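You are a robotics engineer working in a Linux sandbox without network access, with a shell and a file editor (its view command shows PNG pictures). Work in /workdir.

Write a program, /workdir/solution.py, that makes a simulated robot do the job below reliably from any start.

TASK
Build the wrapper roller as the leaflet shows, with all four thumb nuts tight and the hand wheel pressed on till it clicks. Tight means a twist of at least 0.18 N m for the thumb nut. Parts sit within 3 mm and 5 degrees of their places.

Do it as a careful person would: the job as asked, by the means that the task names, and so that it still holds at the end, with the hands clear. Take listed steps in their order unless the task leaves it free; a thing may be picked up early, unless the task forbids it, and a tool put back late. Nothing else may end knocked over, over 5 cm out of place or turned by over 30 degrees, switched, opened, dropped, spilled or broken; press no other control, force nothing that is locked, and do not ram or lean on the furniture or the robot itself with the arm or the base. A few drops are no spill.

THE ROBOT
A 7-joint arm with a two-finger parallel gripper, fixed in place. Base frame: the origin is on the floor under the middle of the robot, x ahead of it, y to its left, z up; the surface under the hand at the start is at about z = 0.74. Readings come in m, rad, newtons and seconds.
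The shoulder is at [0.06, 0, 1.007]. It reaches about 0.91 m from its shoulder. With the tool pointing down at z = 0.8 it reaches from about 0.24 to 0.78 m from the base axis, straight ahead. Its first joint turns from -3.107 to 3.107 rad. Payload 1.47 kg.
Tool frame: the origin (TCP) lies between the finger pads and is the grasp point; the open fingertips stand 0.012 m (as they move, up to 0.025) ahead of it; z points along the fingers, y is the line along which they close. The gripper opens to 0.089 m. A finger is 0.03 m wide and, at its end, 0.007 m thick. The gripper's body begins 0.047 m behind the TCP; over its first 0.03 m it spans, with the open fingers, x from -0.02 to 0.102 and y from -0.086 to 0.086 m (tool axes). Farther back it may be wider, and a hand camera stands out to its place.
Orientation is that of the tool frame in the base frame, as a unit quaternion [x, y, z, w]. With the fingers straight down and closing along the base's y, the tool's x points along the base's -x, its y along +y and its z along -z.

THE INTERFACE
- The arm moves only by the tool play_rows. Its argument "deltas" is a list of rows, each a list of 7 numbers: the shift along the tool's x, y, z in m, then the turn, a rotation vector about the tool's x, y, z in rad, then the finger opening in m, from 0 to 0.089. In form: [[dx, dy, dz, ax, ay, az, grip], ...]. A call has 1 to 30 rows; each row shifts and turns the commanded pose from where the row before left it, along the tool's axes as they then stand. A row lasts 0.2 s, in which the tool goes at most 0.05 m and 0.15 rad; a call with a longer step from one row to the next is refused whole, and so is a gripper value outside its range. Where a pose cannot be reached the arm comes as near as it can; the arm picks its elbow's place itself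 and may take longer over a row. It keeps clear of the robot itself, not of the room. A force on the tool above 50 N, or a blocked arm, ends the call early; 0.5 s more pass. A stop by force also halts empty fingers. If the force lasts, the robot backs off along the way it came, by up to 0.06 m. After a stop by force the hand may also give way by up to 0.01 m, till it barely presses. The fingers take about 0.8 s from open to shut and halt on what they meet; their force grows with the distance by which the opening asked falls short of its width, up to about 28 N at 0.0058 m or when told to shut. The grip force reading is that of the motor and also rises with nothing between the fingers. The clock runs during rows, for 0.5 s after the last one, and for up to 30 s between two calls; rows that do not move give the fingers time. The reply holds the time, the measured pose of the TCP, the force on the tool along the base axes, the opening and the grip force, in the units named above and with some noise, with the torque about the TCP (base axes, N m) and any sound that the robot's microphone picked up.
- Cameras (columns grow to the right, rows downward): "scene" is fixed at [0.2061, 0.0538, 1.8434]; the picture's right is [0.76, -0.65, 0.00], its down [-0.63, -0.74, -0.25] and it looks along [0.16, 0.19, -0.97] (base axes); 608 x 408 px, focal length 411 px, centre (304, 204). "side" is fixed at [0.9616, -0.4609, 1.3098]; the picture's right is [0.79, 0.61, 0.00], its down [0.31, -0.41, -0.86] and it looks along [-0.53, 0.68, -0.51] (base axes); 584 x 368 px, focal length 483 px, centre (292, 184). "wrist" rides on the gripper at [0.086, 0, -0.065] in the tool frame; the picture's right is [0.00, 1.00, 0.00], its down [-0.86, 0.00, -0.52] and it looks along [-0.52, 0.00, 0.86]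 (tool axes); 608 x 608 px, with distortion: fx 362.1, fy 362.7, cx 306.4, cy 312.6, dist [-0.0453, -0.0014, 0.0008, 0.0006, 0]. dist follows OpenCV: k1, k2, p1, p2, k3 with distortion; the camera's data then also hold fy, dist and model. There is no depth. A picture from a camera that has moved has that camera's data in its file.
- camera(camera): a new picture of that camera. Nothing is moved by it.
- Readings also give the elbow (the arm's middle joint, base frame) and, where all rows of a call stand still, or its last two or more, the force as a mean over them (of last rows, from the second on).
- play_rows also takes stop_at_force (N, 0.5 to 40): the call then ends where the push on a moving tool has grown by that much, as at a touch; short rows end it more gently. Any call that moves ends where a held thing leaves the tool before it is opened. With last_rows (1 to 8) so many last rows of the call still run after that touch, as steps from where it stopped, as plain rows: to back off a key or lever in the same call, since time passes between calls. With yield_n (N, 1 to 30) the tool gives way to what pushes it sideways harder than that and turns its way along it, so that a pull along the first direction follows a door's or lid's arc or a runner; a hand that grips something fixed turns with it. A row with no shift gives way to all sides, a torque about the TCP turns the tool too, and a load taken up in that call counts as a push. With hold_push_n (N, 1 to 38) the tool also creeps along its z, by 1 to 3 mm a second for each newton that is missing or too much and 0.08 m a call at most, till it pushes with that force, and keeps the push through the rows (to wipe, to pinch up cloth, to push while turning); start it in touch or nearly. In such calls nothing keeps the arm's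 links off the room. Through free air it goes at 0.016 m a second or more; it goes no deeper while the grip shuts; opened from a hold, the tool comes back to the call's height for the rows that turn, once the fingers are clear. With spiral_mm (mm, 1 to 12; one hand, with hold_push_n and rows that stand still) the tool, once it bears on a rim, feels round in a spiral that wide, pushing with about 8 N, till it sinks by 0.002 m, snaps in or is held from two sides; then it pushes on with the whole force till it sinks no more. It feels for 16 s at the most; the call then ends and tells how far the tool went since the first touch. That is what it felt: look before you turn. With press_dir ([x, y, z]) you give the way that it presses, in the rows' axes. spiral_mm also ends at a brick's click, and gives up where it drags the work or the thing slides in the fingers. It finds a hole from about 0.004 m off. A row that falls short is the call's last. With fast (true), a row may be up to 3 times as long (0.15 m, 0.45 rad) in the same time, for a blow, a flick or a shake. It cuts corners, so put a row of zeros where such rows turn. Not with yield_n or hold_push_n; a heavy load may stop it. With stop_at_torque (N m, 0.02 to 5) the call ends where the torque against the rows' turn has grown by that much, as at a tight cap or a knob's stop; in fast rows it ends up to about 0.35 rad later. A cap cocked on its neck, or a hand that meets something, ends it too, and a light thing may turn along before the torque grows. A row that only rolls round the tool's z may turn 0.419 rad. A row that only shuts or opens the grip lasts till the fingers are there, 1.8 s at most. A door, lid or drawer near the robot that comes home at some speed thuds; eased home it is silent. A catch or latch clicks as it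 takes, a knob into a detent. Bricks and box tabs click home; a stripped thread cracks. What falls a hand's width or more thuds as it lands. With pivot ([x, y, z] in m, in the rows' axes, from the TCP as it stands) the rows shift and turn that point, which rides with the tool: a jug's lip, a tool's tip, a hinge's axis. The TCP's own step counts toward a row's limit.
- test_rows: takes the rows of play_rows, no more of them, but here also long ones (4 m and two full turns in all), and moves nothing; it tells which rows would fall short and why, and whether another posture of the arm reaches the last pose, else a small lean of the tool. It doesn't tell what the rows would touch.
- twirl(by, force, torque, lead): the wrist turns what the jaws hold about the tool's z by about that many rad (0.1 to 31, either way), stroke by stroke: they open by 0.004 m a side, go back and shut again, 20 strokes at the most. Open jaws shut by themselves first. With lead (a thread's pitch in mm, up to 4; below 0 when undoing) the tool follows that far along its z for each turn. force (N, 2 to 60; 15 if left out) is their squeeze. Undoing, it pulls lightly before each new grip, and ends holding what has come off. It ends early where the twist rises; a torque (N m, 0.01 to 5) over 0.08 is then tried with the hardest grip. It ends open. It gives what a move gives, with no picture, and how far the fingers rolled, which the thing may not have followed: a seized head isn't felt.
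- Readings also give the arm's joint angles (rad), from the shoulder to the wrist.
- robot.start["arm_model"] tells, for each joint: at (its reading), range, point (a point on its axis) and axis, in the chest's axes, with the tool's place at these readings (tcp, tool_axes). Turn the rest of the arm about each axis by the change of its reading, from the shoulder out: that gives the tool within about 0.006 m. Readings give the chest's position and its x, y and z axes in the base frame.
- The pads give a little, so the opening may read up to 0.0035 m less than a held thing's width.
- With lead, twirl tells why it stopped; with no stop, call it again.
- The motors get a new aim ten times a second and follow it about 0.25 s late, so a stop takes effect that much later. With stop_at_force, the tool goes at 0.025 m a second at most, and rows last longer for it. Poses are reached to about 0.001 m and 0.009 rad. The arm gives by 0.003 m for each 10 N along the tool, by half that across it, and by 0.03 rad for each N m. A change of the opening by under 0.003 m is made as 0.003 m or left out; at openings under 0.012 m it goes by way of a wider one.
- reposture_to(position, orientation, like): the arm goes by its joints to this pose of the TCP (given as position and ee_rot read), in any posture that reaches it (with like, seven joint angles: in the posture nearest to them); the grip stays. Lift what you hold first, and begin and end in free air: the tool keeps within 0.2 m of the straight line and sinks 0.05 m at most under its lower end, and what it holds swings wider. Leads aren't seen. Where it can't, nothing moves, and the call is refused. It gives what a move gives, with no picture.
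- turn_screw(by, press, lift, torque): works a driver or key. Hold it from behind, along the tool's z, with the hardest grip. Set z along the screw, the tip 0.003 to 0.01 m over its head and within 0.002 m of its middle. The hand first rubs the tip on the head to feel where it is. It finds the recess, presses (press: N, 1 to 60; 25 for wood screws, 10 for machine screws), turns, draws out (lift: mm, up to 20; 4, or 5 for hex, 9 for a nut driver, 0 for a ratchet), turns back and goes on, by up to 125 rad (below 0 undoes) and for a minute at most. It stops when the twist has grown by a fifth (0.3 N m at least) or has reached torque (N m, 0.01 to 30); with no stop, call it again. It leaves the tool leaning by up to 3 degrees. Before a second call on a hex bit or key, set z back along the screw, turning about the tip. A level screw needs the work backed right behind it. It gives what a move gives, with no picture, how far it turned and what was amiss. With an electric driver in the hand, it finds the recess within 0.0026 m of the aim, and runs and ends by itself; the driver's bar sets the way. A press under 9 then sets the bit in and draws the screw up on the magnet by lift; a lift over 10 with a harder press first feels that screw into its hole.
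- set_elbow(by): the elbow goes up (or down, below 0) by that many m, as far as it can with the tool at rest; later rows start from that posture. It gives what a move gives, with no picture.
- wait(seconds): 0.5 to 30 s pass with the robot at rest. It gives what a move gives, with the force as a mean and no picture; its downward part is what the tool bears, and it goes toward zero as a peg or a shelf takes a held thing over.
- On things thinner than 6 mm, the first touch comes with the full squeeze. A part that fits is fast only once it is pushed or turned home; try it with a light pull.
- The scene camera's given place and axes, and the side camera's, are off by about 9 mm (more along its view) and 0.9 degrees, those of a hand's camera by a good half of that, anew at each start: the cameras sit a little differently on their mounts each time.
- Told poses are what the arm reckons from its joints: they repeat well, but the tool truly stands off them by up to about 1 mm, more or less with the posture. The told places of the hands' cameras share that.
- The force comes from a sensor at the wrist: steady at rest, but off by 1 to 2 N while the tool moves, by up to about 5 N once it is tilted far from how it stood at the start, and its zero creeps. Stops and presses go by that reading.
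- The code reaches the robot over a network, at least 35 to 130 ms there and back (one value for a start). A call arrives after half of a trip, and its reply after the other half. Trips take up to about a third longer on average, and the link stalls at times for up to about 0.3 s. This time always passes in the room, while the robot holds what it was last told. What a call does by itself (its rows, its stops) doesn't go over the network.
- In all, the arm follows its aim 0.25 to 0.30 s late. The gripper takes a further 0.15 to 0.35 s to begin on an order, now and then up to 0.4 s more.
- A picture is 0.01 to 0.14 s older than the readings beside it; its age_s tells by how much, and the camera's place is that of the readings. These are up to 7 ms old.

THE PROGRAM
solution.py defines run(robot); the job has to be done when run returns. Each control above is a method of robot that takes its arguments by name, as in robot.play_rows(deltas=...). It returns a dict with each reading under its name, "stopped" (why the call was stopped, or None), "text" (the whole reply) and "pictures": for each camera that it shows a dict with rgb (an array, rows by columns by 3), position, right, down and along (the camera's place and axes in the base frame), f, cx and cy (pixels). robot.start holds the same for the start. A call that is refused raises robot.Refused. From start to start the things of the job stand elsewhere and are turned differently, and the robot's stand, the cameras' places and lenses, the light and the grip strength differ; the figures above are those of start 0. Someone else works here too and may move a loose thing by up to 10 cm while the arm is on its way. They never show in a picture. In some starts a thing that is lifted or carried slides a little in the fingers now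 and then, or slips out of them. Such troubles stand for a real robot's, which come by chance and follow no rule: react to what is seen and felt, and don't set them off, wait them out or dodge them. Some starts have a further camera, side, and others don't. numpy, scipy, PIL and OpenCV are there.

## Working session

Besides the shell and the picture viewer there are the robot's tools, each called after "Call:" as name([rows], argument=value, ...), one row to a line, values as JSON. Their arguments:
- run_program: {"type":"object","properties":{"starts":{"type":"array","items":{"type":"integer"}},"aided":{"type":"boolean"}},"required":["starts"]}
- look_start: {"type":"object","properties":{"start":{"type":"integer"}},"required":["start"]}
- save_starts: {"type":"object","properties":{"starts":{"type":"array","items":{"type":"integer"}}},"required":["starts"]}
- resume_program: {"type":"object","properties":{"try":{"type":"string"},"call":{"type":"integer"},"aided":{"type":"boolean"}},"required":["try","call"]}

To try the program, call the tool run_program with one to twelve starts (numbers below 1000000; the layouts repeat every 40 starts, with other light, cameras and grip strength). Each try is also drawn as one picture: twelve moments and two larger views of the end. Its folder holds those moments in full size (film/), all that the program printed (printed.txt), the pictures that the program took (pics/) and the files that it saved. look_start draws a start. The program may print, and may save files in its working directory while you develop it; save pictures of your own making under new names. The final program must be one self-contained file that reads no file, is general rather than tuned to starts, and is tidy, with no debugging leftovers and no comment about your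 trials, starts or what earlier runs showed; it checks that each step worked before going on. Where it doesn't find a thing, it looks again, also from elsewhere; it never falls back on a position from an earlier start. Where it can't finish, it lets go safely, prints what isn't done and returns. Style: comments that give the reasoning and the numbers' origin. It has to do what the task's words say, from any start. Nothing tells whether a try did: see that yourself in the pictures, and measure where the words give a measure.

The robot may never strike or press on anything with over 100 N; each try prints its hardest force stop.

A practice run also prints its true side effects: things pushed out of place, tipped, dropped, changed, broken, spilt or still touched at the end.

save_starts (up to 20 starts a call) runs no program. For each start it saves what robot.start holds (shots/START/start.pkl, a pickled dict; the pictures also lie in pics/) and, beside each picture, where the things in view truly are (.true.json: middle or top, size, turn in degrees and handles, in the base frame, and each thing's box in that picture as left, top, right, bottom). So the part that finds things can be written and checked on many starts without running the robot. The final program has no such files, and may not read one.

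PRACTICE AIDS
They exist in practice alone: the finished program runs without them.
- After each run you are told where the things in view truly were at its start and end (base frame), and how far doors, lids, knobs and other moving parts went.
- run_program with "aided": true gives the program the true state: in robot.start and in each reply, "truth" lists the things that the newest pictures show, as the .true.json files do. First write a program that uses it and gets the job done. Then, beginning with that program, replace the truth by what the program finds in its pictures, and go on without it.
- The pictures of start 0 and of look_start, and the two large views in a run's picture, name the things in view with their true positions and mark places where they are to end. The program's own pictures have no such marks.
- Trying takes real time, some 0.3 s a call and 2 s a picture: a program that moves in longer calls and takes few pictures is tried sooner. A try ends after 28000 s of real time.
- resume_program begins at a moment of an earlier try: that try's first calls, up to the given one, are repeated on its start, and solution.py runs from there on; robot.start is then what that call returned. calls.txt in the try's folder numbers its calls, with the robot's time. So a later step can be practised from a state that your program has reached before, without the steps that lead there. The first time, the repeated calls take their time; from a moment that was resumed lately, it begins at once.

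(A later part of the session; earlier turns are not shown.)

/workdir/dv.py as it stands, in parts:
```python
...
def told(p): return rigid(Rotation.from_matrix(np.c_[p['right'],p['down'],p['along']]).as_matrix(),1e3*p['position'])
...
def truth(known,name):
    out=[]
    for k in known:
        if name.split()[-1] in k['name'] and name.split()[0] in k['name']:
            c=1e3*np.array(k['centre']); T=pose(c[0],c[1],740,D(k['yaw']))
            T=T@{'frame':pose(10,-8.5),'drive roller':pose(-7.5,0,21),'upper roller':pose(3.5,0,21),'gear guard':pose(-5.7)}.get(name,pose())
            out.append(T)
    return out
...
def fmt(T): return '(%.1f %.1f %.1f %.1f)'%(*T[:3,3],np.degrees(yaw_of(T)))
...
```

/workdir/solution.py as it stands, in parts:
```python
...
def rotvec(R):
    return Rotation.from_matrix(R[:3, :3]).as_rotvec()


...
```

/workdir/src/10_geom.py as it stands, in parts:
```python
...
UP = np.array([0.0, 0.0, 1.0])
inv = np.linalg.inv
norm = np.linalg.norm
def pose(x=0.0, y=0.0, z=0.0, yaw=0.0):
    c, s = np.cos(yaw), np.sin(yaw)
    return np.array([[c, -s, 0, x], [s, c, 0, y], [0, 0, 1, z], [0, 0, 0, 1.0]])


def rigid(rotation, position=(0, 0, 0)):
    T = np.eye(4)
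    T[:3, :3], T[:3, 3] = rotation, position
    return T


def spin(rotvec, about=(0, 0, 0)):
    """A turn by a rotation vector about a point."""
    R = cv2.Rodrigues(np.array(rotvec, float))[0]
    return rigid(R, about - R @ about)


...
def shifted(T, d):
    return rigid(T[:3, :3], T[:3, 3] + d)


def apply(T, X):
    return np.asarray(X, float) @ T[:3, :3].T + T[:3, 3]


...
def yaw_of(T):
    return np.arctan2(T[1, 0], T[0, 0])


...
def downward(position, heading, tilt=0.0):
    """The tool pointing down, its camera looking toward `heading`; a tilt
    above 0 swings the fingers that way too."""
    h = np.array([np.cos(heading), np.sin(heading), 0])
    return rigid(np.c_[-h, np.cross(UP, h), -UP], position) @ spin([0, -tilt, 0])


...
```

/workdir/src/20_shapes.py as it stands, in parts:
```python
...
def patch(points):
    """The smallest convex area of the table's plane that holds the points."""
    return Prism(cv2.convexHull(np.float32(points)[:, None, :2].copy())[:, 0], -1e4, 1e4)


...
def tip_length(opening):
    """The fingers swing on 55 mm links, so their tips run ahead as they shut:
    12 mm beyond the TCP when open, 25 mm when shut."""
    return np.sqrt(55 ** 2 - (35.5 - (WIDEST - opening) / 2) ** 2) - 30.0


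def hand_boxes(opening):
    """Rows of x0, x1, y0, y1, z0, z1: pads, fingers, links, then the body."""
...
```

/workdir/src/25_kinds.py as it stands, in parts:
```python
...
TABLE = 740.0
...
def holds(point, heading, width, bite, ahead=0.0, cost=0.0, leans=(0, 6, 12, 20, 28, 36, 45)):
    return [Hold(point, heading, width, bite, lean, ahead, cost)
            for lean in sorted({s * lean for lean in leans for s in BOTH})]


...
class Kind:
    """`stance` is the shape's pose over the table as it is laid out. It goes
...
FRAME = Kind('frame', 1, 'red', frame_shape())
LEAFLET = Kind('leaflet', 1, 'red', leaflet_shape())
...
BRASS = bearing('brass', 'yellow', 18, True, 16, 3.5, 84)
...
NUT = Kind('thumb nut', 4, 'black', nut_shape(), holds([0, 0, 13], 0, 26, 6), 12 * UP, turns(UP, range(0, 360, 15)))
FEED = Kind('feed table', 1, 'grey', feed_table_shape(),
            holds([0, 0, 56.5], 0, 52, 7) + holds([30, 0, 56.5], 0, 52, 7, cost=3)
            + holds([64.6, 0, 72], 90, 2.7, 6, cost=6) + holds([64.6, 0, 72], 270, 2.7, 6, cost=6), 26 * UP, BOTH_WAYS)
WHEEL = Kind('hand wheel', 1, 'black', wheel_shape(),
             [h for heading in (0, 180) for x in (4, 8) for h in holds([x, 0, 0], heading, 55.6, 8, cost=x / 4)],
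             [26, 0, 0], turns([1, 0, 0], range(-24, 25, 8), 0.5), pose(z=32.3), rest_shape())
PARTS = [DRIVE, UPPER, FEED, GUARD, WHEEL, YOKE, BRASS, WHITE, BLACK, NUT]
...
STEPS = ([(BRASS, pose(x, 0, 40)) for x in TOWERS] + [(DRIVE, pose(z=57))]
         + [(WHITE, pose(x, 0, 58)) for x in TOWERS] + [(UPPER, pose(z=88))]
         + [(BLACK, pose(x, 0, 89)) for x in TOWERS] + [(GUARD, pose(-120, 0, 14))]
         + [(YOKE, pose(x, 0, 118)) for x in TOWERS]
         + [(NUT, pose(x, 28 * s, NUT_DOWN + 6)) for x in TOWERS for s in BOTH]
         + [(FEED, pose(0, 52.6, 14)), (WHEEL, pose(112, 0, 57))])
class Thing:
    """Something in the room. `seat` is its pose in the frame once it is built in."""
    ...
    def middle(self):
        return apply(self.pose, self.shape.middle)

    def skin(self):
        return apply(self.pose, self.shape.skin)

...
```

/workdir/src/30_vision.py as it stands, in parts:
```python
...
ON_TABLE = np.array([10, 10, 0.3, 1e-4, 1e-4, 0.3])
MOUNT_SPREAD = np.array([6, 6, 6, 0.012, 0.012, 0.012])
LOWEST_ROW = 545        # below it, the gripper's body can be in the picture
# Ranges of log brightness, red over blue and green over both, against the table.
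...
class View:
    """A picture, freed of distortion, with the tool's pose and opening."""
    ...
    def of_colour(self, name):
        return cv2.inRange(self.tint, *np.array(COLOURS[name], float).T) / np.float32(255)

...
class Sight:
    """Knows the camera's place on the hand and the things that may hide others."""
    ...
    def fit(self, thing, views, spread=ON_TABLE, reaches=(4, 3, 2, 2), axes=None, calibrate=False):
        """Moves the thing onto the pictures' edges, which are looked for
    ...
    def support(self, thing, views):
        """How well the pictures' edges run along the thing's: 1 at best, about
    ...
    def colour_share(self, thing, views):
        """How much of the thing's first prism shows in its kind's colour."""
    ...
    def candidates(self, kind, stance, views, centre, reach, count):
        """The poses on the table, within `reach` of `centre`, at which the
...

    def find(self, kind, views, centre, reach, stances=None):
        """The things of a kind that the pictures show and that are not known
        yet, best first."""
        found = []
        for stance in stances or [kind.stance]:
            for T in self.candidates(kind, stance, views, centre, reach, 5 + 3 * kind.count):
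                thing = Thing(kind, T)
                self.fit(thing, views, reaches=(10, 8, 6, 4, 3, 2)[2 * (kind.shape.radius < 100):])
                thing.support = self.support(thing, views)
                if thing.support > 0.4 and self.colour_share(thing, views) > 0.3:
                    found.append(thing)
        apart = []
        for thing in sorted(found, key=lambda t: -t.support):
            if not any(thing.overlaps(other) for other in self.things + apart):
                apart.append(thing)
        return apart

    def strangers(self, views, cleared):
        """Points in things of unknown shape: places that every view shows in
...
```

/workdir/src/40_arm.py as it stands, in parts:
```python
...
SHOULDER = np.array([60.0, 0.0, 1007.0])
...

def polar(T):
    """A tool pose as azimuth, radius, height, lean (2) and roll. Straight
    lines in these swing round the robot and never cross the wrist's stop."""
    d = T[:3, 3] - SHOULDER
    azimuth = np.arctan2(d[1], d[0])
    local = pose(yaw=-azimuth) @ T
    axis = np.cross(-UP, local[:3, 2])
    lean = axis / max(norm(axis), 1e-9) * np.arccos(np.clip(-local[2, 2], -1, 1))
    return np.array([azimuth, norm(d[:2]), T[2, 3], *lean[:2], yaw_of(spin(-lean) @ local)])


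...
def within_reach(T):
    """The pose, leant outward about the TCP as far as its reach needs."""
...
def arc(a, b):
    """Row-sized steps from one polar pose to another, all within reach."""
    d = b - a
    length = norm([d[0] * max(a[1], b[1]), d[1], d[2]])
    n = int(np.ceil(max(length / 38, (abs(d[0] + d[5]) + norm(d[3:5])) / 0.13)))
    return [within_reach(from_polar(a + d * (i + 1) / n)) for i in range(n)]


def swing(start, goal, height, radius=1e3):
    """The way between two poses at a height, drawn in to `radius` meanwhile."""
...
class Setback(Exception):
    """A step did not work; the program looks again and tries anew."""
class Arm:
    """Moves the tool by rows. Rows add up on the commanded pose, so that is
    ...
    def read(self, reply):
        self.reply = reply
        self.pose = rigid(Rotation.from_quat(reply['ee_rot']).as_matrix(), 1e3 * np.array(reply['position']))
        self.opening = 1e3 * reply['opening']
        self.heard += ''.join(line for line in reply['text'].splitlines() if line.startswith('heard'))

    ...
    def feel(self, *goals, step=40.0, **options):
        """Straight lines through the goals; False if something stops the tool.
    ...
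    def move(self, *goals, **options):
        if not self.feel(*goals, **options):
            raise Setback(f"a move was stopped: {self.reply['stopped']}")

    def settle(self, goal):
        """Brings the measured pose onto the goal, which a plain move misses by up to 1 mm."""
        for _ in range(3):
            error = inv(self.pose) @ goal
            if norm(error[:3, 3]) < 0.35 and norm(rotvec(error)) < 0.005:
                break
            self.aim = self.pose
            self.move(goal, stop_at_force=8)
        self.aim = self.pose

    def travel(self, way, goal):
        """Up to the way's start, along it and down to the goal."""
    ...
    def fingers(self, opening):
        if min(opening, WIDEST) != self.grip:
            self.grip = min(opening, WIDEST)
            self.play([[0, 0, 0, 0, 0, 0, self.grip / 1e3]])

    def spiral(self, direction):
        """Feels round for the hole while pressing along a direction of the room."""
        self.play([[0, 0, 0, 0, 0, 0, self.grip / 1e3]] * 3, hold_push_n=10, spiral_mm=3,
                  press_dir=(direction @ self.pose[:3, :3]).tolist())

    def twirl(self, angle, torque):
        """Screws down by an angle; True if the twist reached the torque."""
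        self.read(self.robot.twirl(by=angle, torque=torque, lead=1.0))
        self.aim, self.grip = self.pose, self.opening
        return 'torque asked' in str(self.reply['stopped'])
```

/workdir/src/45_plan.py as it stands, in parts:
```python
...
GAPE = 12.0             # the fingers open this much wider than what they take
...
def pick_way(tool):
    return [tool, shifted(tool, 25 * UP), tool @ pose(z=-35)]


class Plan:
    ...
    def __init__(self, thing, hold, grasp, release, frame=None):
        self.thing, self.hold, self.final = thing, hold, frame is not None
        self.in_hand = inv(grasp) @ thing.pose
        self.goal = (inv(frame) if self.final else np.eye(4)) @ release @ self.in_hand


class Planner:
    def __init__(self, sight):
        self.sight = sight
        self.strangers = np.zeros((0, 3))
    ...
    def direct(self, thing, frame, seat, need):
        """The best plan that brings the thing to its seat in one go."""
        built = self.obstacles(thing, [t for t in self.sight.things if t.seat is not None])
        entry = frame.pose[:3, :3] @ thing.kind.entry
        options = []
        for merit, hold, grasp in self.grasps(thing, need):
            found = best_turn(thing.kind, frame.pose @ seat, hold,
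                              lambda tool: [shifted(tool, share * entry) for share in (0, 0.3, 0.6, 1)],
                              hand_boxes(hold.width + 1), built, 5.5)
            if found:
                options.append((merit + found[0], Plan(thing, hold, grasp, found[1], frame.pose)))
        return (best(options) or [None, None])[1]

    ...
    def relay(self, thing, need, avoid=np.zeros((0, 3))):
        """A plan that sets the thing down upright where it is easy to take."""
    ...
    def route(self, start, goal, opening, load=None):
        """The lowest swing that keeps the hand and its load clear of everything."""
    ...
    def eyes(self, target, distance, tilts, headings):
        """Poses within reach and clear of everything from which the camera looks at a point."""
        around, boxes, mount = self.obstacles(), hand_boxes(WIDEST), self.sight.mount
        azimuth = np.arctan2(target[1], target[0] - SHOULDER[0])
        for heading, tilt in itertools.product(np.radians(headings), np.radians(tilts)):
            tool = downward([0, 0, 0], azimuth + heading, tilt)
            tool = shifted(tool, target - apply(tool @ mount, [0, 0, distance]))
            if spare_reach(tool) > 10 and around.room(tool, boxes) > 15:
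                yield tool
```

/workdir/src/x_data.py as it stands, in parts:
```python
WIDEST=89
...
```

```bash
cd /workdir; grep -h -i -A7 "feed hover\|table hover" runs/01[0-5]_start0/printed.txt | cut -c1-260 | head -30; echo; cat runs/012_start0/printed.txt | cut -c1-260 | head -20;  cat runs/013_start0/printed.txt | cut -c1-260 | head -20; cat runs/009_start0/printed.txt | cut -c1-260 | head -24; cat runs/020_start10/calls.txt | head -8; ls runs/020_start10
```

```text
table hover  t530 [0.5, 53.2, 119.1] F [0.1, 0.4, -1.3] T [-0.04, -0.01, -0.01] o52.0 g28 
down         t532 [0.2, 53.5, 102.1] F [0.3, 1.3, -1.0] T [-0.03, -0.1, -0.05] o52.0 g28 stopped in row 6: TOUCH
   above seat 18.8
spiral       t536 [0.2, 54.1, 86.2] F [0.0, 0.0, 0.5] T [0.04, -0.02, -0.02] o52.0 g28 the tool went since the first touch: [0.0003, 0.0004, -0.0156] | stopped in row 3: it sank and bears again, or is held from two sides
open         t537 [-0.1, 55.4, 86.5] F [0.3, 2.8, -0.2] T [0.01, -0.03, 0.01] o54.9 g0 
up           t541 [-0.3, 54.4, 155.8] F [0.0, -0.1, -0.1] T [0.02, 0.01, 0.0] o55.3 g0 

table down   t521 [304.2, 46.7, 71.0] F [0.0, -0.1, -0.2] T [0.03, -0.01, -0.01] o68.4 g0 
shut         t522 [304.2, 46.9, 71.2] F [-0.1, -0.1, -0.2] T [0.01, -0.02, -0.01] o52.0 g28 
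lifted       t524 [304.2, 47.2, 102.0] F [0.0, 0.0, -1.7] T [0.02, -0.02, -0.02] o52.0 g28 
table hover  t530 [0.5, 53.2, 119.1] F [0.1, 0.4, -1.3] T [-0.04, -0.01, -0.01] o52.0 g28 
down         t532 [0.2, 53.5, 102.1] F [0.3, 1.3, -1.0] T [-0.03, -0.1, -0.05] o52.0 g28 stopped in row 6: TOUCH
   above seat 18.8
spiral       t536 [0.2, 54.1, 86.2] F [0.0, 0.0, 0.5] T [0.04, -0.02, -0.02] o52.0 g28 the tool went since the first touch: [0.0003, 0.0004, -0.0156] | stopped in row 3: it sank and bears again, or is held from two sides
open         t537 [-0.1, 55.4, 86.5] F [0.3, 2.8, -0.2] T [0.01, -0.03, 0.01] o54.9 g0 
up           t541 [-0.3, 54.4, 155.8] F [0.0, -0.1, -0.1] T [0.02, 0.01, 0.0] o55.3 g0 
down         t552 [286.8, -100.3, 46.4] F [-0.1, -0.0, -0.1] T [0.01, -0.02, -0.01] o72.0 g0 
shut         t554 [286.8, -100.3, 46.8] F [0.1, -0.2, 0.0] T [0.04, -0.01, -0.02] o55.6 g28 
lifted       t555 [286.8, -100.1, 86.5] F [-0.2, -0.1, -0.8] T [0.02, -0.05, -0.02] o55.6 g28 
hover        t559 [154.4, 0.3, 71.4] F [-0.2, 0.2, -0.7] T [-0.03, -0.04, -0.02] o55.3 g26 
near         t561 [141.4, 0.2, 70.6] F [-0.2, 0.1, -0.6] T [0.01, -0.05, -0.01] o55.3 g27 
touch        t564 [121.8, -0.3, 71.4] F [0.8, -0.2, -0.3] T [0.01, -0.04, -0.05] o55.3 g27 heard: snap | stopped in row 8: TOUCH
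push 10      t565 [121.8, -0.2, 71.4] F [7.8, 1.1, -0.6] T [-0.05, 0.08, 0.11] o55.3 g27 
push 14      t566 [121.8, -0.2, 71.4] F [7.9, 1.0, -0.6] T [-0.06, 0.11, 0.14] o55.3 g27 
push 18      t567 [121.8, -0.4, 71.4] F [8.4, 1.9, -1.0] T [-0.16, 0.09, 0.08] o55.3 g27 
nut down     t336 [167.6, -65.0, 32.1] F [-0.1, -0.3, 0.1] T [0.04, -0.02, -0.02] o40.4 g0 
shut         t337 [167.5, -64.9, 32.3] F [-0.0, -0.1, 0.4] T [0.04, -0.0, -0.01] o26.0 g28 
lifted       t339 [167.5, -65.1, 62.7] F [0.1, -0.2, -0.1] T [0.02, 0.01, 0.0] o26.0 g28 
up           t340 [167.2, -65.5, 244.7] F [0.2, -0.2, -0.7] T [0.02, 0.02, -0.02] o26.0 g28 
jumped       t342 [85.1, -27.9, 245.7] F [0.3, -0.1, -0.3] T [0.03, 0.03, -0.01] o26.0 g28 
hover        t344 [84.6, -28.5, 182.1] F [0.2, -0.1, -0.1] T [0.01, 0.02, -0.01] o26.0 g29 
down         t345 [85.4, -27.6, 169.4] F [0.1, -0.3, -0.1] T [0.02, 0.02, -0.01] o26.0 g28 stopped in row 5: TOUCH
   above seat 12.6
open         t347 [85.1, -27.4, 169.3] F [0.3, -0.1, -0.1] T [0.02, 0.02, -0.01] o34.5 g0 
1 2.8 s play_rows
2 4.3 s reposture_to
3 7.0 s play_rows
4 8.5 s reposture_to
5 9.3 s play_rows
6 9.5 s camera
7 11.7 s play_rows
8 12.7 s play_rows
calls.txt
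data.json
film
film.png
pics
printed.txt
solution.py
```

```bash
cd /workdir; for f in t2.py t3.py t4.py t5.py ds.py; do echo "## $f"; cat $f; done; cat runs/020_start10/printed.txt | head
```

```text
## t2.py
from dv import *
cv2.setNumThreads(1)
for s in map(int,sys.argv[1:]):
    known,V=views(s); m,F=pickle.load(open('v/cal%d.pkl'%s,'rb')); S=Sight(m); S.things=[Thing(FRAME,F)]; sv=V[:11]; t0=time.time(); line=[]
    C=S.candidates(LEAFLET,LEAFLET.stance,sv,F[:2,3]*1.15,350,3); L=[]
    for T in C: t=Thing(LEAFLET,T); S.fit(t,sv,reaches=(6,4,3)); L.append((S.support(t,sv),t))
    line.append('leaflet '+' '.join('%.2f'%x[0] for x in L)); S.things.append(max(L,key=lambda x:x[0])[1])
    for k in PARTS:
        f=S.find(k,sv,F[:2,3]*.9,560); tr=truth(known,k.name); S.things+=f[:k.count]
        miss=[x for x in tr if not any(norm((t.pose-x)[:2,3])<2.5 and (k is NUT or abs((yaw_of(t.pose)-yaw_of(x)+k.period/2)%k.period-k.period/2)<.06) for t in f[:k.count])]
        line.append(k.name[:5]+' '+','.join('%.2f/%.1f'%(t.support,S.colour_share(t,sv)) for t in f[max(0,k.count-1):k.count+1])+(' MISS' if miss or len(f)<k.count else ''))
    X=S.strangers(sv); pickle.dump(([(t.kind.name,t.pose) for t in S.things],X),open('v/det%d.pkl'%s,'wb'))
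    print(s,'%.0fs'%(time.time()-t0),' | '.join(line),flush=True)
## t3.py
from dv import *
K={k.name:k for k in PARTS+[FRAME,LEAFLET]}; ims=[]
for s in range(20):
    th,X=pickle.load(open('v/det%d.pkl'%s,'rb')); im=np.full((360,360,3),255,np.uint8); px=lambda P:np.c_[180-P[:,1]*.2,300-P[:,0]*.28*.72].astype(int).clip(0,359)
    c=th[0][1][:2,3]*.9; px=lambda P:(np.c_[-(P[:,1]-c[1]),-(P[:,0]-c[0])]*.28+180).astype(int).clip(0,359)
    for n,T in th: u=px(Thing(K[n],T).skin()); im[u[:,1],u[:,0]]=(150,150,150)
    for p,z in sorted(zip(map(tuple,px(X)),X[:,2]-740),key=lambda a:a[1]): cv2.circle(im,p,1,(0,200,0) if z<45 else (255,0,0) if z<100 else (0,0,255),-1)
    cv2.putText(im,str(s),(3,14),0,.5,(0,0,0)); ims.append(im)
montage(ims,'v/a.png',5)
## t4.py
from dv import *
R=[r for s in range(20) for r in pickle.load(open('v/det%d.pkl'%s,'rb'))]
def feat(c): 
    l=np.log(c.clip(.02)); return np.array([l.mean(),l[0]-l[2],l[1]-(l[0]+l[2])/2])
for k in PARTS:
    rows=[r for r in R if r[1]==k.name]
    good=[r for r in rows if (r[6][0]<2.5 and (abs(r[6][1])<4 or k is NUT)) or (k is WHEEL and r[2]==0)]
    f=np.array([feat(r[5]) for r in good]); print(k.name,len(good),'of',20*(k.count if k is not NUT else 3),'worst rank',max(r[2] for r in good),'support',np.round(np.percentile([r[4] for r in good],[0,10,50]),2),'feat',np.round(f.min(0),2),np.round(f.max(0),2))
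    lo,hi=f.min(0)-.15,f.max(0)+.15
    bad=sorted([(round(r[4],2),r[0],round(r[6][0]),round(r[6][1])) for r in rows if not any(r is g for g in good) and r[5] is not None and (feat(r[5])>lo).all() and (feat(r[5])<hi).all()])[::-1]
    print('     bad',[tuple(map(float,b)) for b in (bad[:5] if k is not NUT else bad[17:24])])
    if k is WHEEL: print([(r[0],round(r[4],2),round(norm(r[7][:2,3]-[60,0])),round(np.degrees(wrap(yaw_of(r[7])-np.arctan2(r[7][1,3],r[7][0,3]-60))))) for r in good])
## t5.py
from dv import *
cv2.setNumThreads(1)
K={k.name:k for k in PARTS+[FRAME,LEAFLET]}
for s in map(int,sys.argv[1:]):
    known,V=views(s); m,F=pickle.load(open('v/cal%d.pkl'%s,'rb')); S=Sight(m); S.things=[Thing(FRAME,F)]; sv=V[:11]; t0=time.time(); line=[]
    C=S.candidates(LEAFLET,LEAFLET.stance,sv,F[:2,3]*1.15,300,4); L=[]
    for T in C: t=Thing(LEAFLET,T); S.fit(t,sv,reaches=(6,4,3)); L.append((S.support(t,sv),t))
    S.things.append(max(L,key=lambda x:x[0])[1]); line.append('leaflet '+' '.join('%.2f'%x[0] for x in L)+' col %.2f %.0fs'%(S.colour_share(S.things[-1],sv),time.time()-t0))
    for k in (DRIVE,UPPER):
        f=S.find(k,sv,F[:2,3]*.9,560); S.things+=f[:1]; line.append('%.2f '%f[0].support+fmt(inv(truth(known,k.name)[0])@f[0].pose))
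    S.things+=[Thing(K[n],T) for n,T in pickle.load(open('v/det%d.pkl'%s,'rb'))[0][4:]]
    X=S.strangers(sv); pickle.dump(([(t.kind.name,t.pose) for t in S.things],X),open('v/det%d.pkl'%s,'wb'))
    print(s,'%.0fs'%(time.time()-t0),' | '.join(line),flush=True)
## ds.py
import json, glob
def folder(s): return 'runs/%s_start%d'%('019' if s<10 else '020',s)
def shots(s):
    d=json.load(open(folder(s)+'/data.json')); f=sorted(glob.glob(folder(s)+'/pics/*_wrist.png'))[1:]
    assert len(f)==len(d['log'])
    return d['known'],list(zip(f,d['log']))
16
```

```bash
cd /workdir; python3 - <<'EOF'
import re
def sub(f,a,b):
    s=open(f).read(); assert s.count(a)==1,(f,a,s.count(a)); open(f,'w').write(s.replace(a,b))
sub('src/25_kinds.py',"holds([0, 0, 56.5], 0, 52, 7) + holds([30, 0, 56.5], 0, 52, 7, cost=3)","holds([0, 0, 56.5], 0, 52, 5.5) + holds([30, 0, 56.5], 0, 52, 5.5, cost=3)")
sub('src/45_plan.py',"hand_boxes(hold.width + 1), built, 5.5)","hand_boxes(hold.width + 1), built, 4.5)")
sub('src/45_plan.py',"    return [tool, shifted(tool, 25 * UP), tool @ pose(z=-35)]","    return [tool, shifted(tool, 25 * UP), tool @ pose(z=-35), tool @ pose(z=-70)]")
sub('src/40_arm.py','''    def settle(self, goal):
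        """Brings the measured pose onto the goal, which a plain move misses by up to 1 mm."""
        for _ in range(3):
''','''    def rest(self):
        """After a move the arm creeps on by a mm or so."""
        self.read(self.robot.wait(seconds=0.5))

    def settle(self, goal):
        """Brings the measured pose onto the goal, which a plain move misses by up to 1 mm."""
        for _ in range(4):
            self.rest()
''')
EOF
cat > src/50_job.py <<'EOF'


# --------------------------------------------------------------------------
# The job
# --------------------------------------------------------------------------

# The pads fix a held part across the fingers; along them it can slide and swing.
IN_HAND = np.array([3, 0.4, 3, 0.005, 0.06, 0.008])
# The arm's own error of about 1 mm shows as a shift of the frame.
FRAME_SPREAD = np.array([2, 2, 0.7, 1e-4, 1e-4, 0.01])
WIDE_SEARCH = (12, 10, 8, 6, 4, 3, 2, 2)


class Unfinished(Exception):
    """The job cannot be carried on."""


def camera_pose(picture):
    axes = Rotation.from_matrix(np.c_[picture['right'], picture['down'], picture['along']])
    return rigid(axes.as_matrix(), 1e3 * np.array(picture['position']))


class Job:
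    def __init__(self, robot):
        self.robot, self.arm = robot, Arm(robot)
        self.sight = Sight(inv(self.arm.pose) @ camera_pose(robot.start['pictures']['wrist']))
        self.planner = Planner(self.sight)
        self.frame = None
        self.held = None        # the plan whose part is in the hand

    # ---- Looking round

    def go(self, goal):
        load = self.held and self.held.follow(self.arm.aim)
        self.arm.travel(self.planner.route(self.arm.aim, goal, self.arm.opening, load), goal)

    def look(self, tool=None):
        if tool is not None:
            self.go(tool)
        self.arm.rest()
        picture = self.robot.camera(camera='wrist')['pictures']['wrist']
        self.view = View(picture, camera_pose(picture) @ inv(self.sight.told_mount), self.arm.opening)
        if self.held:
            self.held.follow(self.view.tool)
        return self.view

    def ring(self, radius, azimuths, tilt):
        """Views from 400 mm over the table, along a circle round the robot."""
        views = []
        for azimuth in azimuths:
            tool = downward([0, 0, 0], azimuth + np.pi, np.radians(tilt))
            eye = apply(pose(*SHOULDER[:2], TABLE + 400, azimuth), [radius, 0, 0])
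            views.append(self.look(shifted(tool, eye - apply(tool, self.sight.mount[:3, 3]))))
        return views

    def overview(self, offset=0.0):
        """An inner ring over the whole table, an outer one round the red frame."""
        self.arm.fingers(WIDEST)
        views = self.ring(420, np.radians(offset + np.arange(100, -71, -34)), -22)
        centre = self.frame.middle() if self.frame else self.sight.middle_of('red', views)
        return views + self.ring(600, azimuth_of(centre) + np.radians(offset + np.arange(-42, 55, 24)), -26)

    def views_of(self, target, distance, headings):
        tilts = (0, -10, 10, -20, 20, -30)
        eyes = [next(self.planner.eyes(target, distance, tilts, [heading]), None) for heading in headings]
        return [self.look(tool) for tool in eyes if tool is not None]

    def survey(self):
        """Finds the frame and learns from it how the camera really sits on the hand."""
        sight, views = self.sight, []
        for offset in (0, -15):
            views += self.overview(offset)
            self.frame = sight.find_frame(views)
            if self.frame:
                break
        else:
            raise Unfinished('the frame was not found')
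        self.frame.seat = pose()
        sight.things.append(self.frame)
        sight.things += sight.find(LEAFLET, views, 1.15 * self.frame.middle(), 300, colour=0.15)[:1]
        near = self.views_of(self.frame.pose[:3, 3] + 60 * UP, 240, (300, 240, 180, 120, 60))
        sight.fit(self.frame, views + near, LEVEL, WIDE_SEARCH[1:], calibrate=True)
        self.take_stock(views)
        if any(len(self.of_kind(kind)) < kind.count for kind in PARTS):
            views += self.overview(-15)
            self.take_stock(views)
        laid_out = np.vstack([t.skin() for t in sight.things if t.kind is not LEAFLET])
        self.planner.patch = patch(laid_out)
        self.planner.strangers = sight.strangers(views, patch(np.vstack([laid_out, [0, 0, 0]])))

    def of_kind(self, kind):
        return [t for t in self.sight.things if t.kind is kind]

    def take_stock(self, views, centre=None, reach=560, kinds=PARTS):
        """Looks in the views for every part whose place is not known."""
        centre = 0.9 * self.frame.middle() if centre is None else centre
        for kind in kinds:
            missing = kind.count - len(self.of_kind(kind))
            for thing in self.sight.find(kind, views, centre, reach)[:missing] if missing else []:
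                self.sight.things.append(thing)
                if kind.stand:
                    thing.stand = Thing(Kind('stand', 1, None, kind.stand), thing.pose)
                    self.sight.things.append(thing.stand)

    def search(self, thing):
        """A part is not where it was: looks round that place, then everywhere."""
        kind, centre = thing.kind, np.r_[thing.middle()[:2], TABLE]
        self.sight.things.remove(thing)
        self.arm.fingers(WIDEST)
        self.take_stock(self.views_of(centre, 340, (240, 180, 120)), centre, 200, [kind])
        if len(self.of_kind(kind)) < kind.count:
            self.take_stock(self.overview())

    def see_frame(self, view):
        frame = self.frame
        frame.pose = pose(*frame.pose[:2, 3], TABLE, yaw_of(frame.pose))
        self.sight.fit(frame, [view], FRAME_SPREAD, WIDE_SEARCH[2:])
        for thing in self.sight.things:
            if thing.seat is not None:
                thing.pose = frame.pose @ thing.seat

    def see_load(self, view):
        plan = self.held
        axes = view.tool @ pose(*plan.hold.point)
        self.sight.fit(plan.thing, [view], IN_HAND, WIDE_SEARCH[2:], axes)
        plan.in_hand = inv(view.tool) @ plan.thing.pose

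    # ---- Taking and putting

    def choose(self, kind, seat):
        things = [t for t in self.of_kind(kind) if t.seat is None]
        for need in (5, 1.5):
            plans = itertools.chain((self.planner.direct(t, self.frame, seat, need) for t in things),
                                    (self.planner.relay(t, need) for t in things))
            plan = next(filter(None, plans), None)
            if plan:
                return plan
        raise Unfinished(f'no {kind.name} can be taken')

    def take(self, plan):
        arm, thing, width = self.arm, plan.thing, plan.hold.width
        arm.fingers(width + GAPE)
        expected = thing.middle()
        view = self.look(within_reach(thing.pose @ inv(plan.in_hand) @ pose(z=-90)))
        self.sight.fit(thing, [view], reaches=WIDE_SEARCH[2:])
        if self.sight.support(thing, [view]) < 0.35 or norm(thing.middle() - expected) > 6:
            self.search(thing)
            raise Setback(f'the {thing.kind.name} was not at its place')
        grasp = thing.pose @ inv(plan.in_hand)
        arm.move(grasp @ pose(z=-35))
        arm.settle(grasp @ pose(z=-35))
        arm.move(grasp, step=10, stop_at_force=6)
        arm.fingers(0)
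        if not -4 < arm.opening - width < 2:
            raise Setback(f'the fingers missed the {thing.kind.name}')
        self.held = plan
        arm.move(shifted(arm.aim, 25 * UP), step=10)

    def lower(self, goal, along, force=8):
        """Moves on till the touch; returns how far the tool stands short of the goal."""
        self.arm.feel(shifted(goal, 3 * along), step=5, stop_at_force=force)
        return (goal[:3, 3] - self.arm.pose[:3, 3]) @ along

    def release(self, gape):
        self.arm.fingers(self.held.hold.width + gape)
        self.held = None

    def set_down(self, plan):
        self.see_load(self.look(shifted(plan.goal @ inv(plan.in_hand), 30 * UP)))
        goal = plan.goal @ inv(plan.in_hand)
        self.arm.move(shifted(goal, 12 * UP))
        self.lower(goal, -UP, 4)
        self.release(GAPE)
        plan.thing.pose = plan.goal
        self.arm.move(self.arm.aim @ pose(z=-35), step=15)

    def insert(self, plan, seat):
        arm, thing, kind = self.arm, plan.thing, plan.thing.kind
        entry = self.frame.pose[:3, :3] @ kind.entry
        along = -entry / norm(entry)

        def goal():
            return self.frame.pose @ plan.goal @ inv(plan.in_hand)

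        self.go(within_reach(shifted(goal(), entry + 25 * UP)))
        for _ in range(2):
            view = self.look()
            self.see_frame(view)
            self.see_load(view)
            arm.move(shifted(goal(), entry), step=10, stop_at_force=6)
        arm.settle(shifted(goal(), entry))
        arm.heard = ''
        for _ in range(3):
            short = self.lower(goal(), along, 12 if kind is WHEEL else 8)
            if short < 2.5 or (kind is BRASS and short < 18) or 'snap' in arm.heard:
                break
            arm.spiral(along)
        else:
            raise Setback(f'the {kind.name} did not go home')
        self.release(3.5 if kind is FEED else 6)
        thing.seat, thing.pose = seat, self.frame.pose @ seat
        if kind is NUT:
            self.tighten(thing)
        arm.move(shifted(arm.aim, (40 if kind is WHEEL else kind.entry[2] + 12) * UP), step=15)

    def tighten(self, nut):
        arm = self.arm

        def over_stud(tips, heading):
            place = apply(self.frame.pose, [*nut.seat[:2, 3], tips + tip_length(26)])
            return downward(place, heading)

        heading = yaw_of(arm.pose) + np.pi
        arm.fingers(38)
        for _ in range(5):
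            arm.move(*arc(polar(arm.aim), polar(over_stud(141.7, heading))))
            arm.settle(over_stud(141.7, heading))
            if arm.twirl(4 * np.pi, 0.25):
                break
        nut.seat = shifted(nut.seat, -6 * UP)
        nut.pose = self.frame.pose @ nut.seat

    def back_off(self):
        arm = self.arm
        if self.held and arm.opening < self.held.hold.width - 5:
            thing, self.held = self.held.follow(arm.pose), None
            arm.feel(shifted(arm.aim, 40 * UP), step=10)
            self.search(thing)
        elif self.held:
            raise Unfinished('a part is still in the hand')
        else:
            arm.fingers(max(arm.grip, arm.opening + 6))
            arm.feel(shifted(arm.aim, 60 * UP), step=10)

    def build_in(self, kind, seat):
        for _ in range(6):
            try:
                plan = self.choose(kind, seat)
                self.take(plan)
                if plan.final:
                    return self.insert(plan, seat)
                self.set_down(plan)
            except Setback as setback:
                print(setback)
                self.back_off()
        raise Unfinished(f'the {kind.name} could not be built in')


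def run(robot):
    job = Job(robot)
    try:
        job.survey()
        for kind, seat in STEPS:
            job.build_in(kind, seat)
    except Unfinished as reason:
        print(f'Not done: {reason}.')
    job.arm.feel(within_reach(shifted(job.arm.aim, 80 * UP)))
EOF
python3 - <<'EOF'
def sub(f,a,b):
    s=open(f).read(); assert s.count(a)==1,(f,a,s.count(a)); open(f,'w').write(s.replace(a,b))
sub('/workdir/src/30_vision.py','''    def find(self, kind, views, centre, reach, stances=None):
''','''    def middle_of(self, colour, views):
        """The median place on the table of all that has a colour."""
        places = [np.zeros((1, 3))]
        for view in views:
            v, u = np.nonzero(view.of_colour(colour)[:LOWEST_ROW])
            camera = self.camera(view)
            rays = np.c_[u, v, np.ones(len(u))] @ inv(view.K).T @ camera[:3, :3].T
            places.append(camera[:3, 3] + rays * (TABLE - camera[2, 3]) / rays[:, 2:])
        return np.median(np.vstack(places), 0)

    def find_frame(self, views):
        """The frame, with the camera's true place fitted along with it. From
        above it looks much the same after half a turn, so both ways are tried."""
        options = []
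        for T in self.candidates(FRAME, FRAME.stance, views, self.middle_of('red', views), 250, 2):
            for turn in (0, np.pi):
                frame, self.mount = Thing(FRAME, T @ spin(turn * UP, FRAME.shape.middle)), self.told_mount
                self.fit(frame, views, LEVEL, WIDE_SEARCH, calibrate=True)
                options.append((self.support(frame, views), frame, self.mount))
        support, frame, self.mount = max(options, key=lambda o: o[0])
        return frame if support > 0.5 else None

    def find(self, kind, views, centre, reach, stances=None, colour=0.3):
''')
sub('/workdir/src/30_vision.py',"self.colour_share(thing, views) > 0.3","self.colour_share(thing, views) > colour")
sub('/workdir/src/30_vision.py',"MOUNT_SPREAD = ","LEVEL = ON_TABLE * [1, 1, 0.01, 1, 1, 1]\nMOUNT_SPREAD = ")
sub('/workdir/src/30_vision.py',"LOWEST_ROW = 545 ","WIDE_SEARCH = (12, 10, 8, 6, 4, 3, 2, 2)        # pixels round an edge's expected place\nLOWEST_ROW = 545 ")
sub('/workdir/src/50_job.py',"WIDE_SEARCH = (12, 10, 8, 6, 4, 3, 2, 2)\n","")
sub('/workdir/src/40_arm.py','''def polar(T):''','''def azimuth_of(point):
    return np.arctan2(point[1], point[0] - SHOULDER[0])


def polar(T):''')
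sub('/workdir/src/40_arm.py','''    d = T[:3, 3] - SHOULDER
    azimuth = np.arctan2(d[1], d[0])
''','''    azimuth = azimuth_of(T[:3, 3])
''')
sub('/workdir/src/40_arm.py',"[azimuth, norm(d[:2]), T[2, 3],","[azimuth, norm(T[:2, 3] - SHOULDER[:2]), T[2, 3],")
sub('/workdir/src/45_plan.py','''        azimuth = np.arctan2(target[1], target[0] - SHOULDER[0])
''','')
sub('/workdir/src/45_plan.py',"azimuth + heading, tilt)","azimuth_of(target) + heading, tilt)")
sub('/workdir/src/45_plan.py','''@ release @ self.in_hand
''','''@ release @ self.in_hand

    def follow(self, tool):
        self.thing.pose = tool @ self.in_hand
        return self.thing
''')
EOF
cat > t7.py <<'EOF'
from dv import *
cv2.setNumThreads(1)
for s in map(int,sys.argv[1:]):
    known,V=views(s); m0=inv(V[0].tool)@V[0].told
    for v in V: v.tool=v.told@inv(m0)
    S=Sight(m0); F=truth(known,'frame')[0]; t0=time.time()
    c=S.middle_of('red',V[:6]); c2=S.middle_of('red',V[:11]); f=S.find_frame(V[:11]); S.things.append(f)
    L=S.find(LEAFLET,V[:11],1.15*f.middle(),300,colour=.15); L0=pickle.load(open('v/det%d.pkl'%s,'rb'))[0][1][1]
    S.fit(f,V[:11]+[v for v in V if v.tag=='frame'],LEVEL,WIDE_SEARCH[1:],calibrate=True)
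    print(s,'%.0fs'%(time.time()-t0),'az err %.0f'%np.degrees(azimuth_of(c)-azimuth_of(F[:3,3])),'d %.0f'%norm(c2-F[:3,3]),fmt(inv(F)@f.pose),[round(float(l.support),2) for l in L],L and fmt(inv(L0)@L[0].pose),flush=True)
EOF
export OMP_NUM_THREADS=1 OPENBLAS_NUM_THREADS=1; (python3 t7.py 0 1 2 3 4 5 6 7 8 9 > v/o1.txt 2>&1 &  python3 t7.py 10 11 12 13 14 15 16 17 18 19 > v/o2.txt 2>&1; wait); cat v/o1.txt v/o2.txt
```

```text
0 14s az err 5 d 35 (-0.6 -0.4 -0.0 -0.1) [0.78, 0.46] (3.0 -4.2 -0.1 0.3)
1 14s az err 7 d 29 (0.9 -0.3 -0.0 0.3) [0.73] (0.8 0.7 -0.1 0.1)
2 14s az err 3 d 47 (0.6 0.3 -0.0 -0.2) [0.83] (1.1 3.2 0.1 -0.0)
3 14s az err 2 d 41 (-0.7 0.7 -0.0 0.0) [0.73] (27.5 1.5 -0.0 -0.0)
4 13s az err 5 d 46 (0.9 0.1 -0.0 0.0) [0.84] (0.5 1.0 -0.0 0.0)
5 15s az err 6 d 28 (-0.9 -0.8 -0.0 0.3) [0.77] (-0.3 0.6 0.2 0.0)
6 14s az err 5 d 39 (0.7 0.5 -0.0 -0.4) [0.89] (-1.8 2.7 0.2 0.4)
7 16s az err 2 d 42 (-0.3 0.3 -0.0 -0.0) [0.7] (0.2 2.9 -0.0 -1.2)
8 14s az err 3 d 36 (0.5 -1.1 -0.0 -0.3) [0.85] (-1.4 1.4 0.1 -0.4)
9 13s az err 3 d 28 (0.9 0.0 -0.0 0.2) [0.83] (2.8 6.1 0.0 0.2)
10 14s az err -4 d 18 (0.6 0.0 -0.0 0.2) [0.71] (8.9 3.3 -0.0 -0.7)
11 14s az err 3 d 36 (0.2 -0.5 -0.0 0.0) [0.79] (1.7 3.2 -0.0 -0.9)
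12 15s az err -2 d 40 (-0.9 1.1 -0.0 -0.5) [0.75] (-0.6 2.4 0.1 -0.6)
13 15s az err -1 d 49 (-0.8 -1.1 0.0 -0.2) [0.84] (2.6 4.5 -0.0 -1.0)
14 14s az err 5 d 46 (0.6 -0.4 -0.0 -0.2) [0.81, 0.42] (-0.7 1.5 -0.1 0.1)
15 14s az err 4 d 52 (-0.6 0.1 -0.0 0.1) [0.81] (0.1 4.0 0.1 -0.0)
16 14s az err 3 d 39 (-0.6 -0.4 -0.0 -0.5) [0.77] (2.3 3.2 0.1 0.1)
17 12s az err -0 d 46 (0.6 -0.4 -0.0 -0.3) [0.85] (6.5 4.6 -0.0 -0.1)
18 13s az err -4 d 20 (1.5 -0.4 -0.0 -0.3) [0.81] (-2.9 1.4 -0.1 0.1)
19 15s az err -0 d 62 (0.4 -0.1 -0.0 -0.1) [0.8] (1.3 1.0 -0.0 -0.1)
```

```bash
cd /workdir; cat > src/x_log.py <<'EOF'


import time as _time, pickle as _pickle, traceback as _tb
_log=open('log.txt','w'); _S=dict(job=None,pic=0,truth=None,n=0); _print=print
def _w(*a):
    j=_S['job']; _print('t%4.0f c%3d'%(j.arm.reply['time'],_S['n']) if j else '',*a,file=_log,flush=True)
def print(*a): _w('PRINT',*a); _print(*a)
def _v(T): return '[%.1f %.1f %.1f | %.1f %.1f %.1f]'%(*T[:3,3],*np.degrees(rotvec(T)))
def _rel(T):
    j=_S['job']; return inv(j.frame.pose)@T if j.frame else T
def _state():
    a=_S['job'].arm; r=a.reply; F=_rel(rigid(np.eye(3)))[:3,:3]
    ex=[l.replace('the force on the tool changed by as much as was asked','TOUCH').split('; the commanded')[0] for l in r['text'].split('\n') if not l.startswith(('time','position','ee_rot','wrist_force','mean force','ft_torque','opening','grasp_force','joint','elbow','chest','truth'))]
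    return '%s F%s T%s o%.1f g%.0f q7 %.1f %s'%(np.round(_rel(a.pose)[:3,3],1).tolist(),np.round(F@r['wrist_force'],1).tolist(),np.round(F@r['ft_torque'],2).tolist(),a.opening,r['grasp_force'],r['joint angles'][6],' | '.join(ex))
def _wrap(cls,name,before=None,after=None):
    if not hasattr(cls,name): return
    f=getattr(cls,name)
    def g(self,*a,**k):
        c=before(self,*a,**k) if before else None
        r=f(self,*a,**k)
        if after: after(self,r,c,*a,**k)
        return r
    setattr(cls,name,g)
class _Robot:
    def __init__(s,r): s.r=r; s.start=r.start; s.Refused=r.Refused
    def __getattr__(s,n):
        def g(**k):
            r=getattr(s.r,n)(**k); _S['n']+=1
            if n=='camera': _S['pic']+=1; _S['truth']=r.get('truth')
            return r
        return g
def _init(s,r,c,robot): _S['job']=s
_wrap(Job,'__init__',after=_init)
def _read(s,r,c,reply):
    if _S['job'] and (reply['stopped'] or 'heard' in reply['text']): _w('    stop',_state())
_wrap(Arm,'read',after=_read)
_wrap(Arm,'fingers',after=lambda s,r,c,o:o==0 and _w('    shut',_state()))
_wrap(Arm,'twirl',after=lambda s,r,c,*a:r or _w('    twirl',_state()))
def _sv(s,r,c):
    _w('survey: frame',_v(s.frame.pose),'mount',_v(inv(s.sight.told_mount)@s.sight.mount),'strangers',len(s.planner.strangers))
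    _w('  ',' '.join('%s %.2f'%(t.kind.name[:5],t.support) for t in s.sight.things if hasattr(t,'support')))
_wrap(Job,'survey',after=_sv)
_states=[]
def _look(s,r,c,*a):
    _states.append(dict(pic=_S['pic'],tool=r.tool,opening=s.arm.opening,mount=s.sight.mount,told=s.sight.told_mount,truth=_S['truth'],call=_S['n'],
        things=[(t.kind.name,t.pose,t.seat is not None,bool(s.held and s.held.thing is t)) for t in s.sight.things]))
_wrap(Job,'look',after=_look)
def _true(t):
    c=t.middle(); o=[(norm(1e3*np.array(k['centre'])-c),k) for k in _S['truth'] or [] if t.kind.name.split()[-1] in k['name']]
    if not o: return ''
    k=min(o,key=lambda x:x[0])[1]; return 'true-est %s'%np.round(_rel(np.eye(4))[:3,:3]@(1e3*np.array(k['centre'])-c),1).tolist()
_wrap(Job,'see_frame',before=lambda s,v:s.frame.pose,after=lambda s,r,c,v:_w('    frame p%d'%_S['pic'],_v(inv(c)@s.frame.pose),'%.2f'%s.sight.support(s.frame,[v])))
def _sl(s,r,c,v):
    p=s.held; A=pose(*p.hold.point); _w('    load  p%d'%_S['pic'],_v(inv(A)@p.in_hand@inv(c)@A),'%.2f'%s.sight.support(p.thing,[v]),'o%.1f'%s.arm.opening,_true(p.thing))
_wrap(Job,'see_load',before=lambda s,v:s.held.in_hand,after=_sl)
_wrap(Job,'take',before=lambda s,p:_w('TAKE',p.thing.kind.name,'final' if p.final else 'RELAY','hold',p.thing.kind.holds.index(p.hold),np.round(p.thing.pose[:3,3]).tolist()))
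_wrap(Job,'lower',after=lambda s,r,c,*a:_w('    short %.1f'%r))
_wrap(Job,'search',before=lambda s,t:_w('SEARCH',t.kind.name,_v(t.pose),'p%d'%_S['pic'],_true(t)),after=lambda s,r,c,t:_w('    now',[_v(x.pose) for x in s.of_kind(t.kind) if x.seat is None]))
_run=run
def run(robot):
    t0=_time.process_time()
    try: _run(_Robot(robot))
    except Exception: _w(_tb.format_exc()); _print('CRASH',_tb.format_exc()[-300:])
    _w('END cpu %.0f'%(_time.process_time()-t0)); _pickle.dump(_states,open('states.pkl','wb'))
EOF
cat > mk.sh <<'EOF'
#!/bin/bash
cd /workdir; cat src/[0-9]*.py "$@" > solution.py; python3 -m py_compile solution.py && wc -l solution.py
EOF
chmod +x mk.sh; ./mk.sh src/x_log.py
```

```text
1374 solution.py
```

Call:
run_program(starts=[0,1], aided=true)

```text
start 0: the program ran to its end; ended at 645 s after 448 calls; force stops 0; side effects: none; picture: runs/021_start0/film.png
truly, at the start (base frame, m): red roller frame middle [0.515, 0.214, 0.809], turned -45.0 degrees; brass bearing middle [0.09, 0.395, 0.749], turned 128.0 degrees; brass bearing middle [0.333, 0.293, 0.749], turned -104.0 degrees; white bearing middle [0.393, 0.192, 0.755], turned -147.0 degrees; white bearing middle [0.153, 0.535, 0.755], turned 20.0 degrees; black bearing middle [0.267, 0.259, 0.754], turned -114.0 degrees; black bearing middle [0.33, 0.209, 0.754], turned -1.0 degrees; drive roller middle [0.349, 0.414, 0.761], turned -59.0 degrees; upper roller middle [0.394, 0.454, 0.761], turned -59.0 degrees; steel yoke middle [0.201, 0.438, 0.75], turned -113.0 degrees; steel yoke middle [0.482, 0.104, 0.75], turned 50.0 degrees; feed table middle [0.761, 0.016, 0.777], turned -168.0 degrees; teal gear guard middle [0.409, 0.072, 0.79], turned -151.0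 degrees; thumb nut middle [0.586, 0.034, 0.749], turned 35.0 degrees; thumb nut middle [0.374, 0.139, 0.749], turned -157.0 degrees; thumb nut middle [0.7, 0.169, 0.749], turned 179.0 degrees
truly, at the end (base frame, m): red roller frame middle [0.515, 0.214, 0.809], turned -45.0 degrees; brass bearing middle [0.457, 0.261, 0.789], turned 135.0 degrees; brass bearing middle [0.576, 0.141, 0.789], turned 135.0 degrees; white bearing middle [0.576, 0.141, 0.813], turned 135.0 degrees; white bearing middle [0.456, 0.261, 0.813], turned -45.0 degrees; black bearing middle [0.456, 0.261, 0.843], turned -45.0 degrees; black bearing middle [0.379, 0.091, 0.756], turned -52.0 degrees; drive roller middle [0.522, 0.196, 0.797], turned -19.0 degrees; upper roller middle [0.514, 0.203, 0.828], turned -14.0 degrees; steel yoke middle [0.201, 0.438, 0.75], turned -113.0 degrees; steel yoke middle [0.482, 0.104, 0.75], turned 50.0 degrees; feed table middle [0.761, 0.016, 0.777], turned -168.0 degrees; teal gear guard middle [0.41, 0.071, 0.79], turned -149.0 degrees; thumb nut middle [0.586, 0.034, 0.749], turned 35.0 degrees; thumb nut middle [0.375, 0.141, 0.751], turned -81.0 degrees; thumb nut middle [0.7, 0.169, 0.749], turned 179.0 degrees
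the fingers missed the white bearing
the white bearing was not at its place
a move was stopped: stopped in row 9: the held thing left the tool; the commanded pose is now the measured one
Not done: no black bearing can be taken.

start 1: the program ran to its end; ended at 730 s after 538 calls; force stops 0; side effects: none; picture: runs/021_start1/film.png
truly, at the start (base frame, m): red roller frame middle [0.514, -0.244, 0.809], turned -91.0 degrees; brass bearing middle [0.406, -0.185, 0.749], turned 20.0 degrees; brass bearing middle [0.295, -0.245, 0.749], turned -37.0 degrees; white bearing middle [0.433, -0.042, 0.755], turned -75.0 degrees; white bearing middle [0.454, 0.148, 0.755], turned 150.0 degrees; black bearing middle [0.364, -0.245, 0.754], turned 165.0 degrees; black bearing middle [0.376, 0.025, 0.754], turned 108.0 degrees; drive roller middle [0.553, 0.054, 0.761], turned -94.0 degrees; upper roller middle [0.614, 0.061, 0.761], turned -94.0 degrees; steel yoke middle [0.313, -0.183, 0.75], turned 110.0 degrees; steel yoke middle [0.447, 0.043, 0.75], turned 140.0 degrees; feed table middle [0.557, -0.46, 0.777], turned 79.0 degrees; teal gear guard middle [0.466, -0.515, 0.79], turned -79.0 degrees; thumb nut middle [0.622, -0.314, 0.749], turned -27.0 degrees; thumb nut middle [0.368, -0.117, 0.749], turned 51.0 degrees; thumb nut middle [0.411, -0.414, 0.749], turned -89.0 degrees
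truly, at the end (base frame, m): red roller frame middle [0.514, -0.245, 0.809], turned -91.0 degrees; brass bearing middle [0.504, -0.339, 0.789], turned 90.0 degrees; brass bearing middle [0.506, -0.17, 0.789], turned 89.0 degrees; white bearing middle [0.504, -0.34, 0.813], turned -91.0 degrees; white bearing middle [0.506, -0.17, 0.813], turned 89.0 degrees; black bearing middle [0.504, -0.34, 0.843], turned -91.0 degrees; black bearing middle [0.507, -0.17, 0.843], turned 89.0 degrees; drive roller middle [0.505, -0.261, 0.797], turned -42.0 degrees; upper roller middle [0.505, -0.251, 0.828], turned -40.0 degrees; steel yoke middle [0.313, -0.183, 0.75], turned 110.0 degrees; steel yoke middle [0.447, 0.044, 0.75], turned 141.0 degrees; feed table middle [0.557, -0.46, 0.777], turned 79.0 degrees; teal gear guard middle [0.506, -0.141, 0.804], turned -90.0 degrees; thumb nut middle [0.622, -0.314, 0.749], turned -27.0 degrees; thumb nut middle [0.368, -0.117, 0.749], turned 51.0 degrees; thumb nut middle [0.411, -0.414, 0.749], turned -89.0 degrees
a move was stopped: stopped in row 4: the held thing left the tool; the commanded pose is now the measured one
the fingers missed the yoke
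the fingers missed the yoke
the fingers missed the yoke
the fingers missed the yoke
the fingers missed the yoke
the fingers missed the yoke
Not done: the yoke could not be built in.
```

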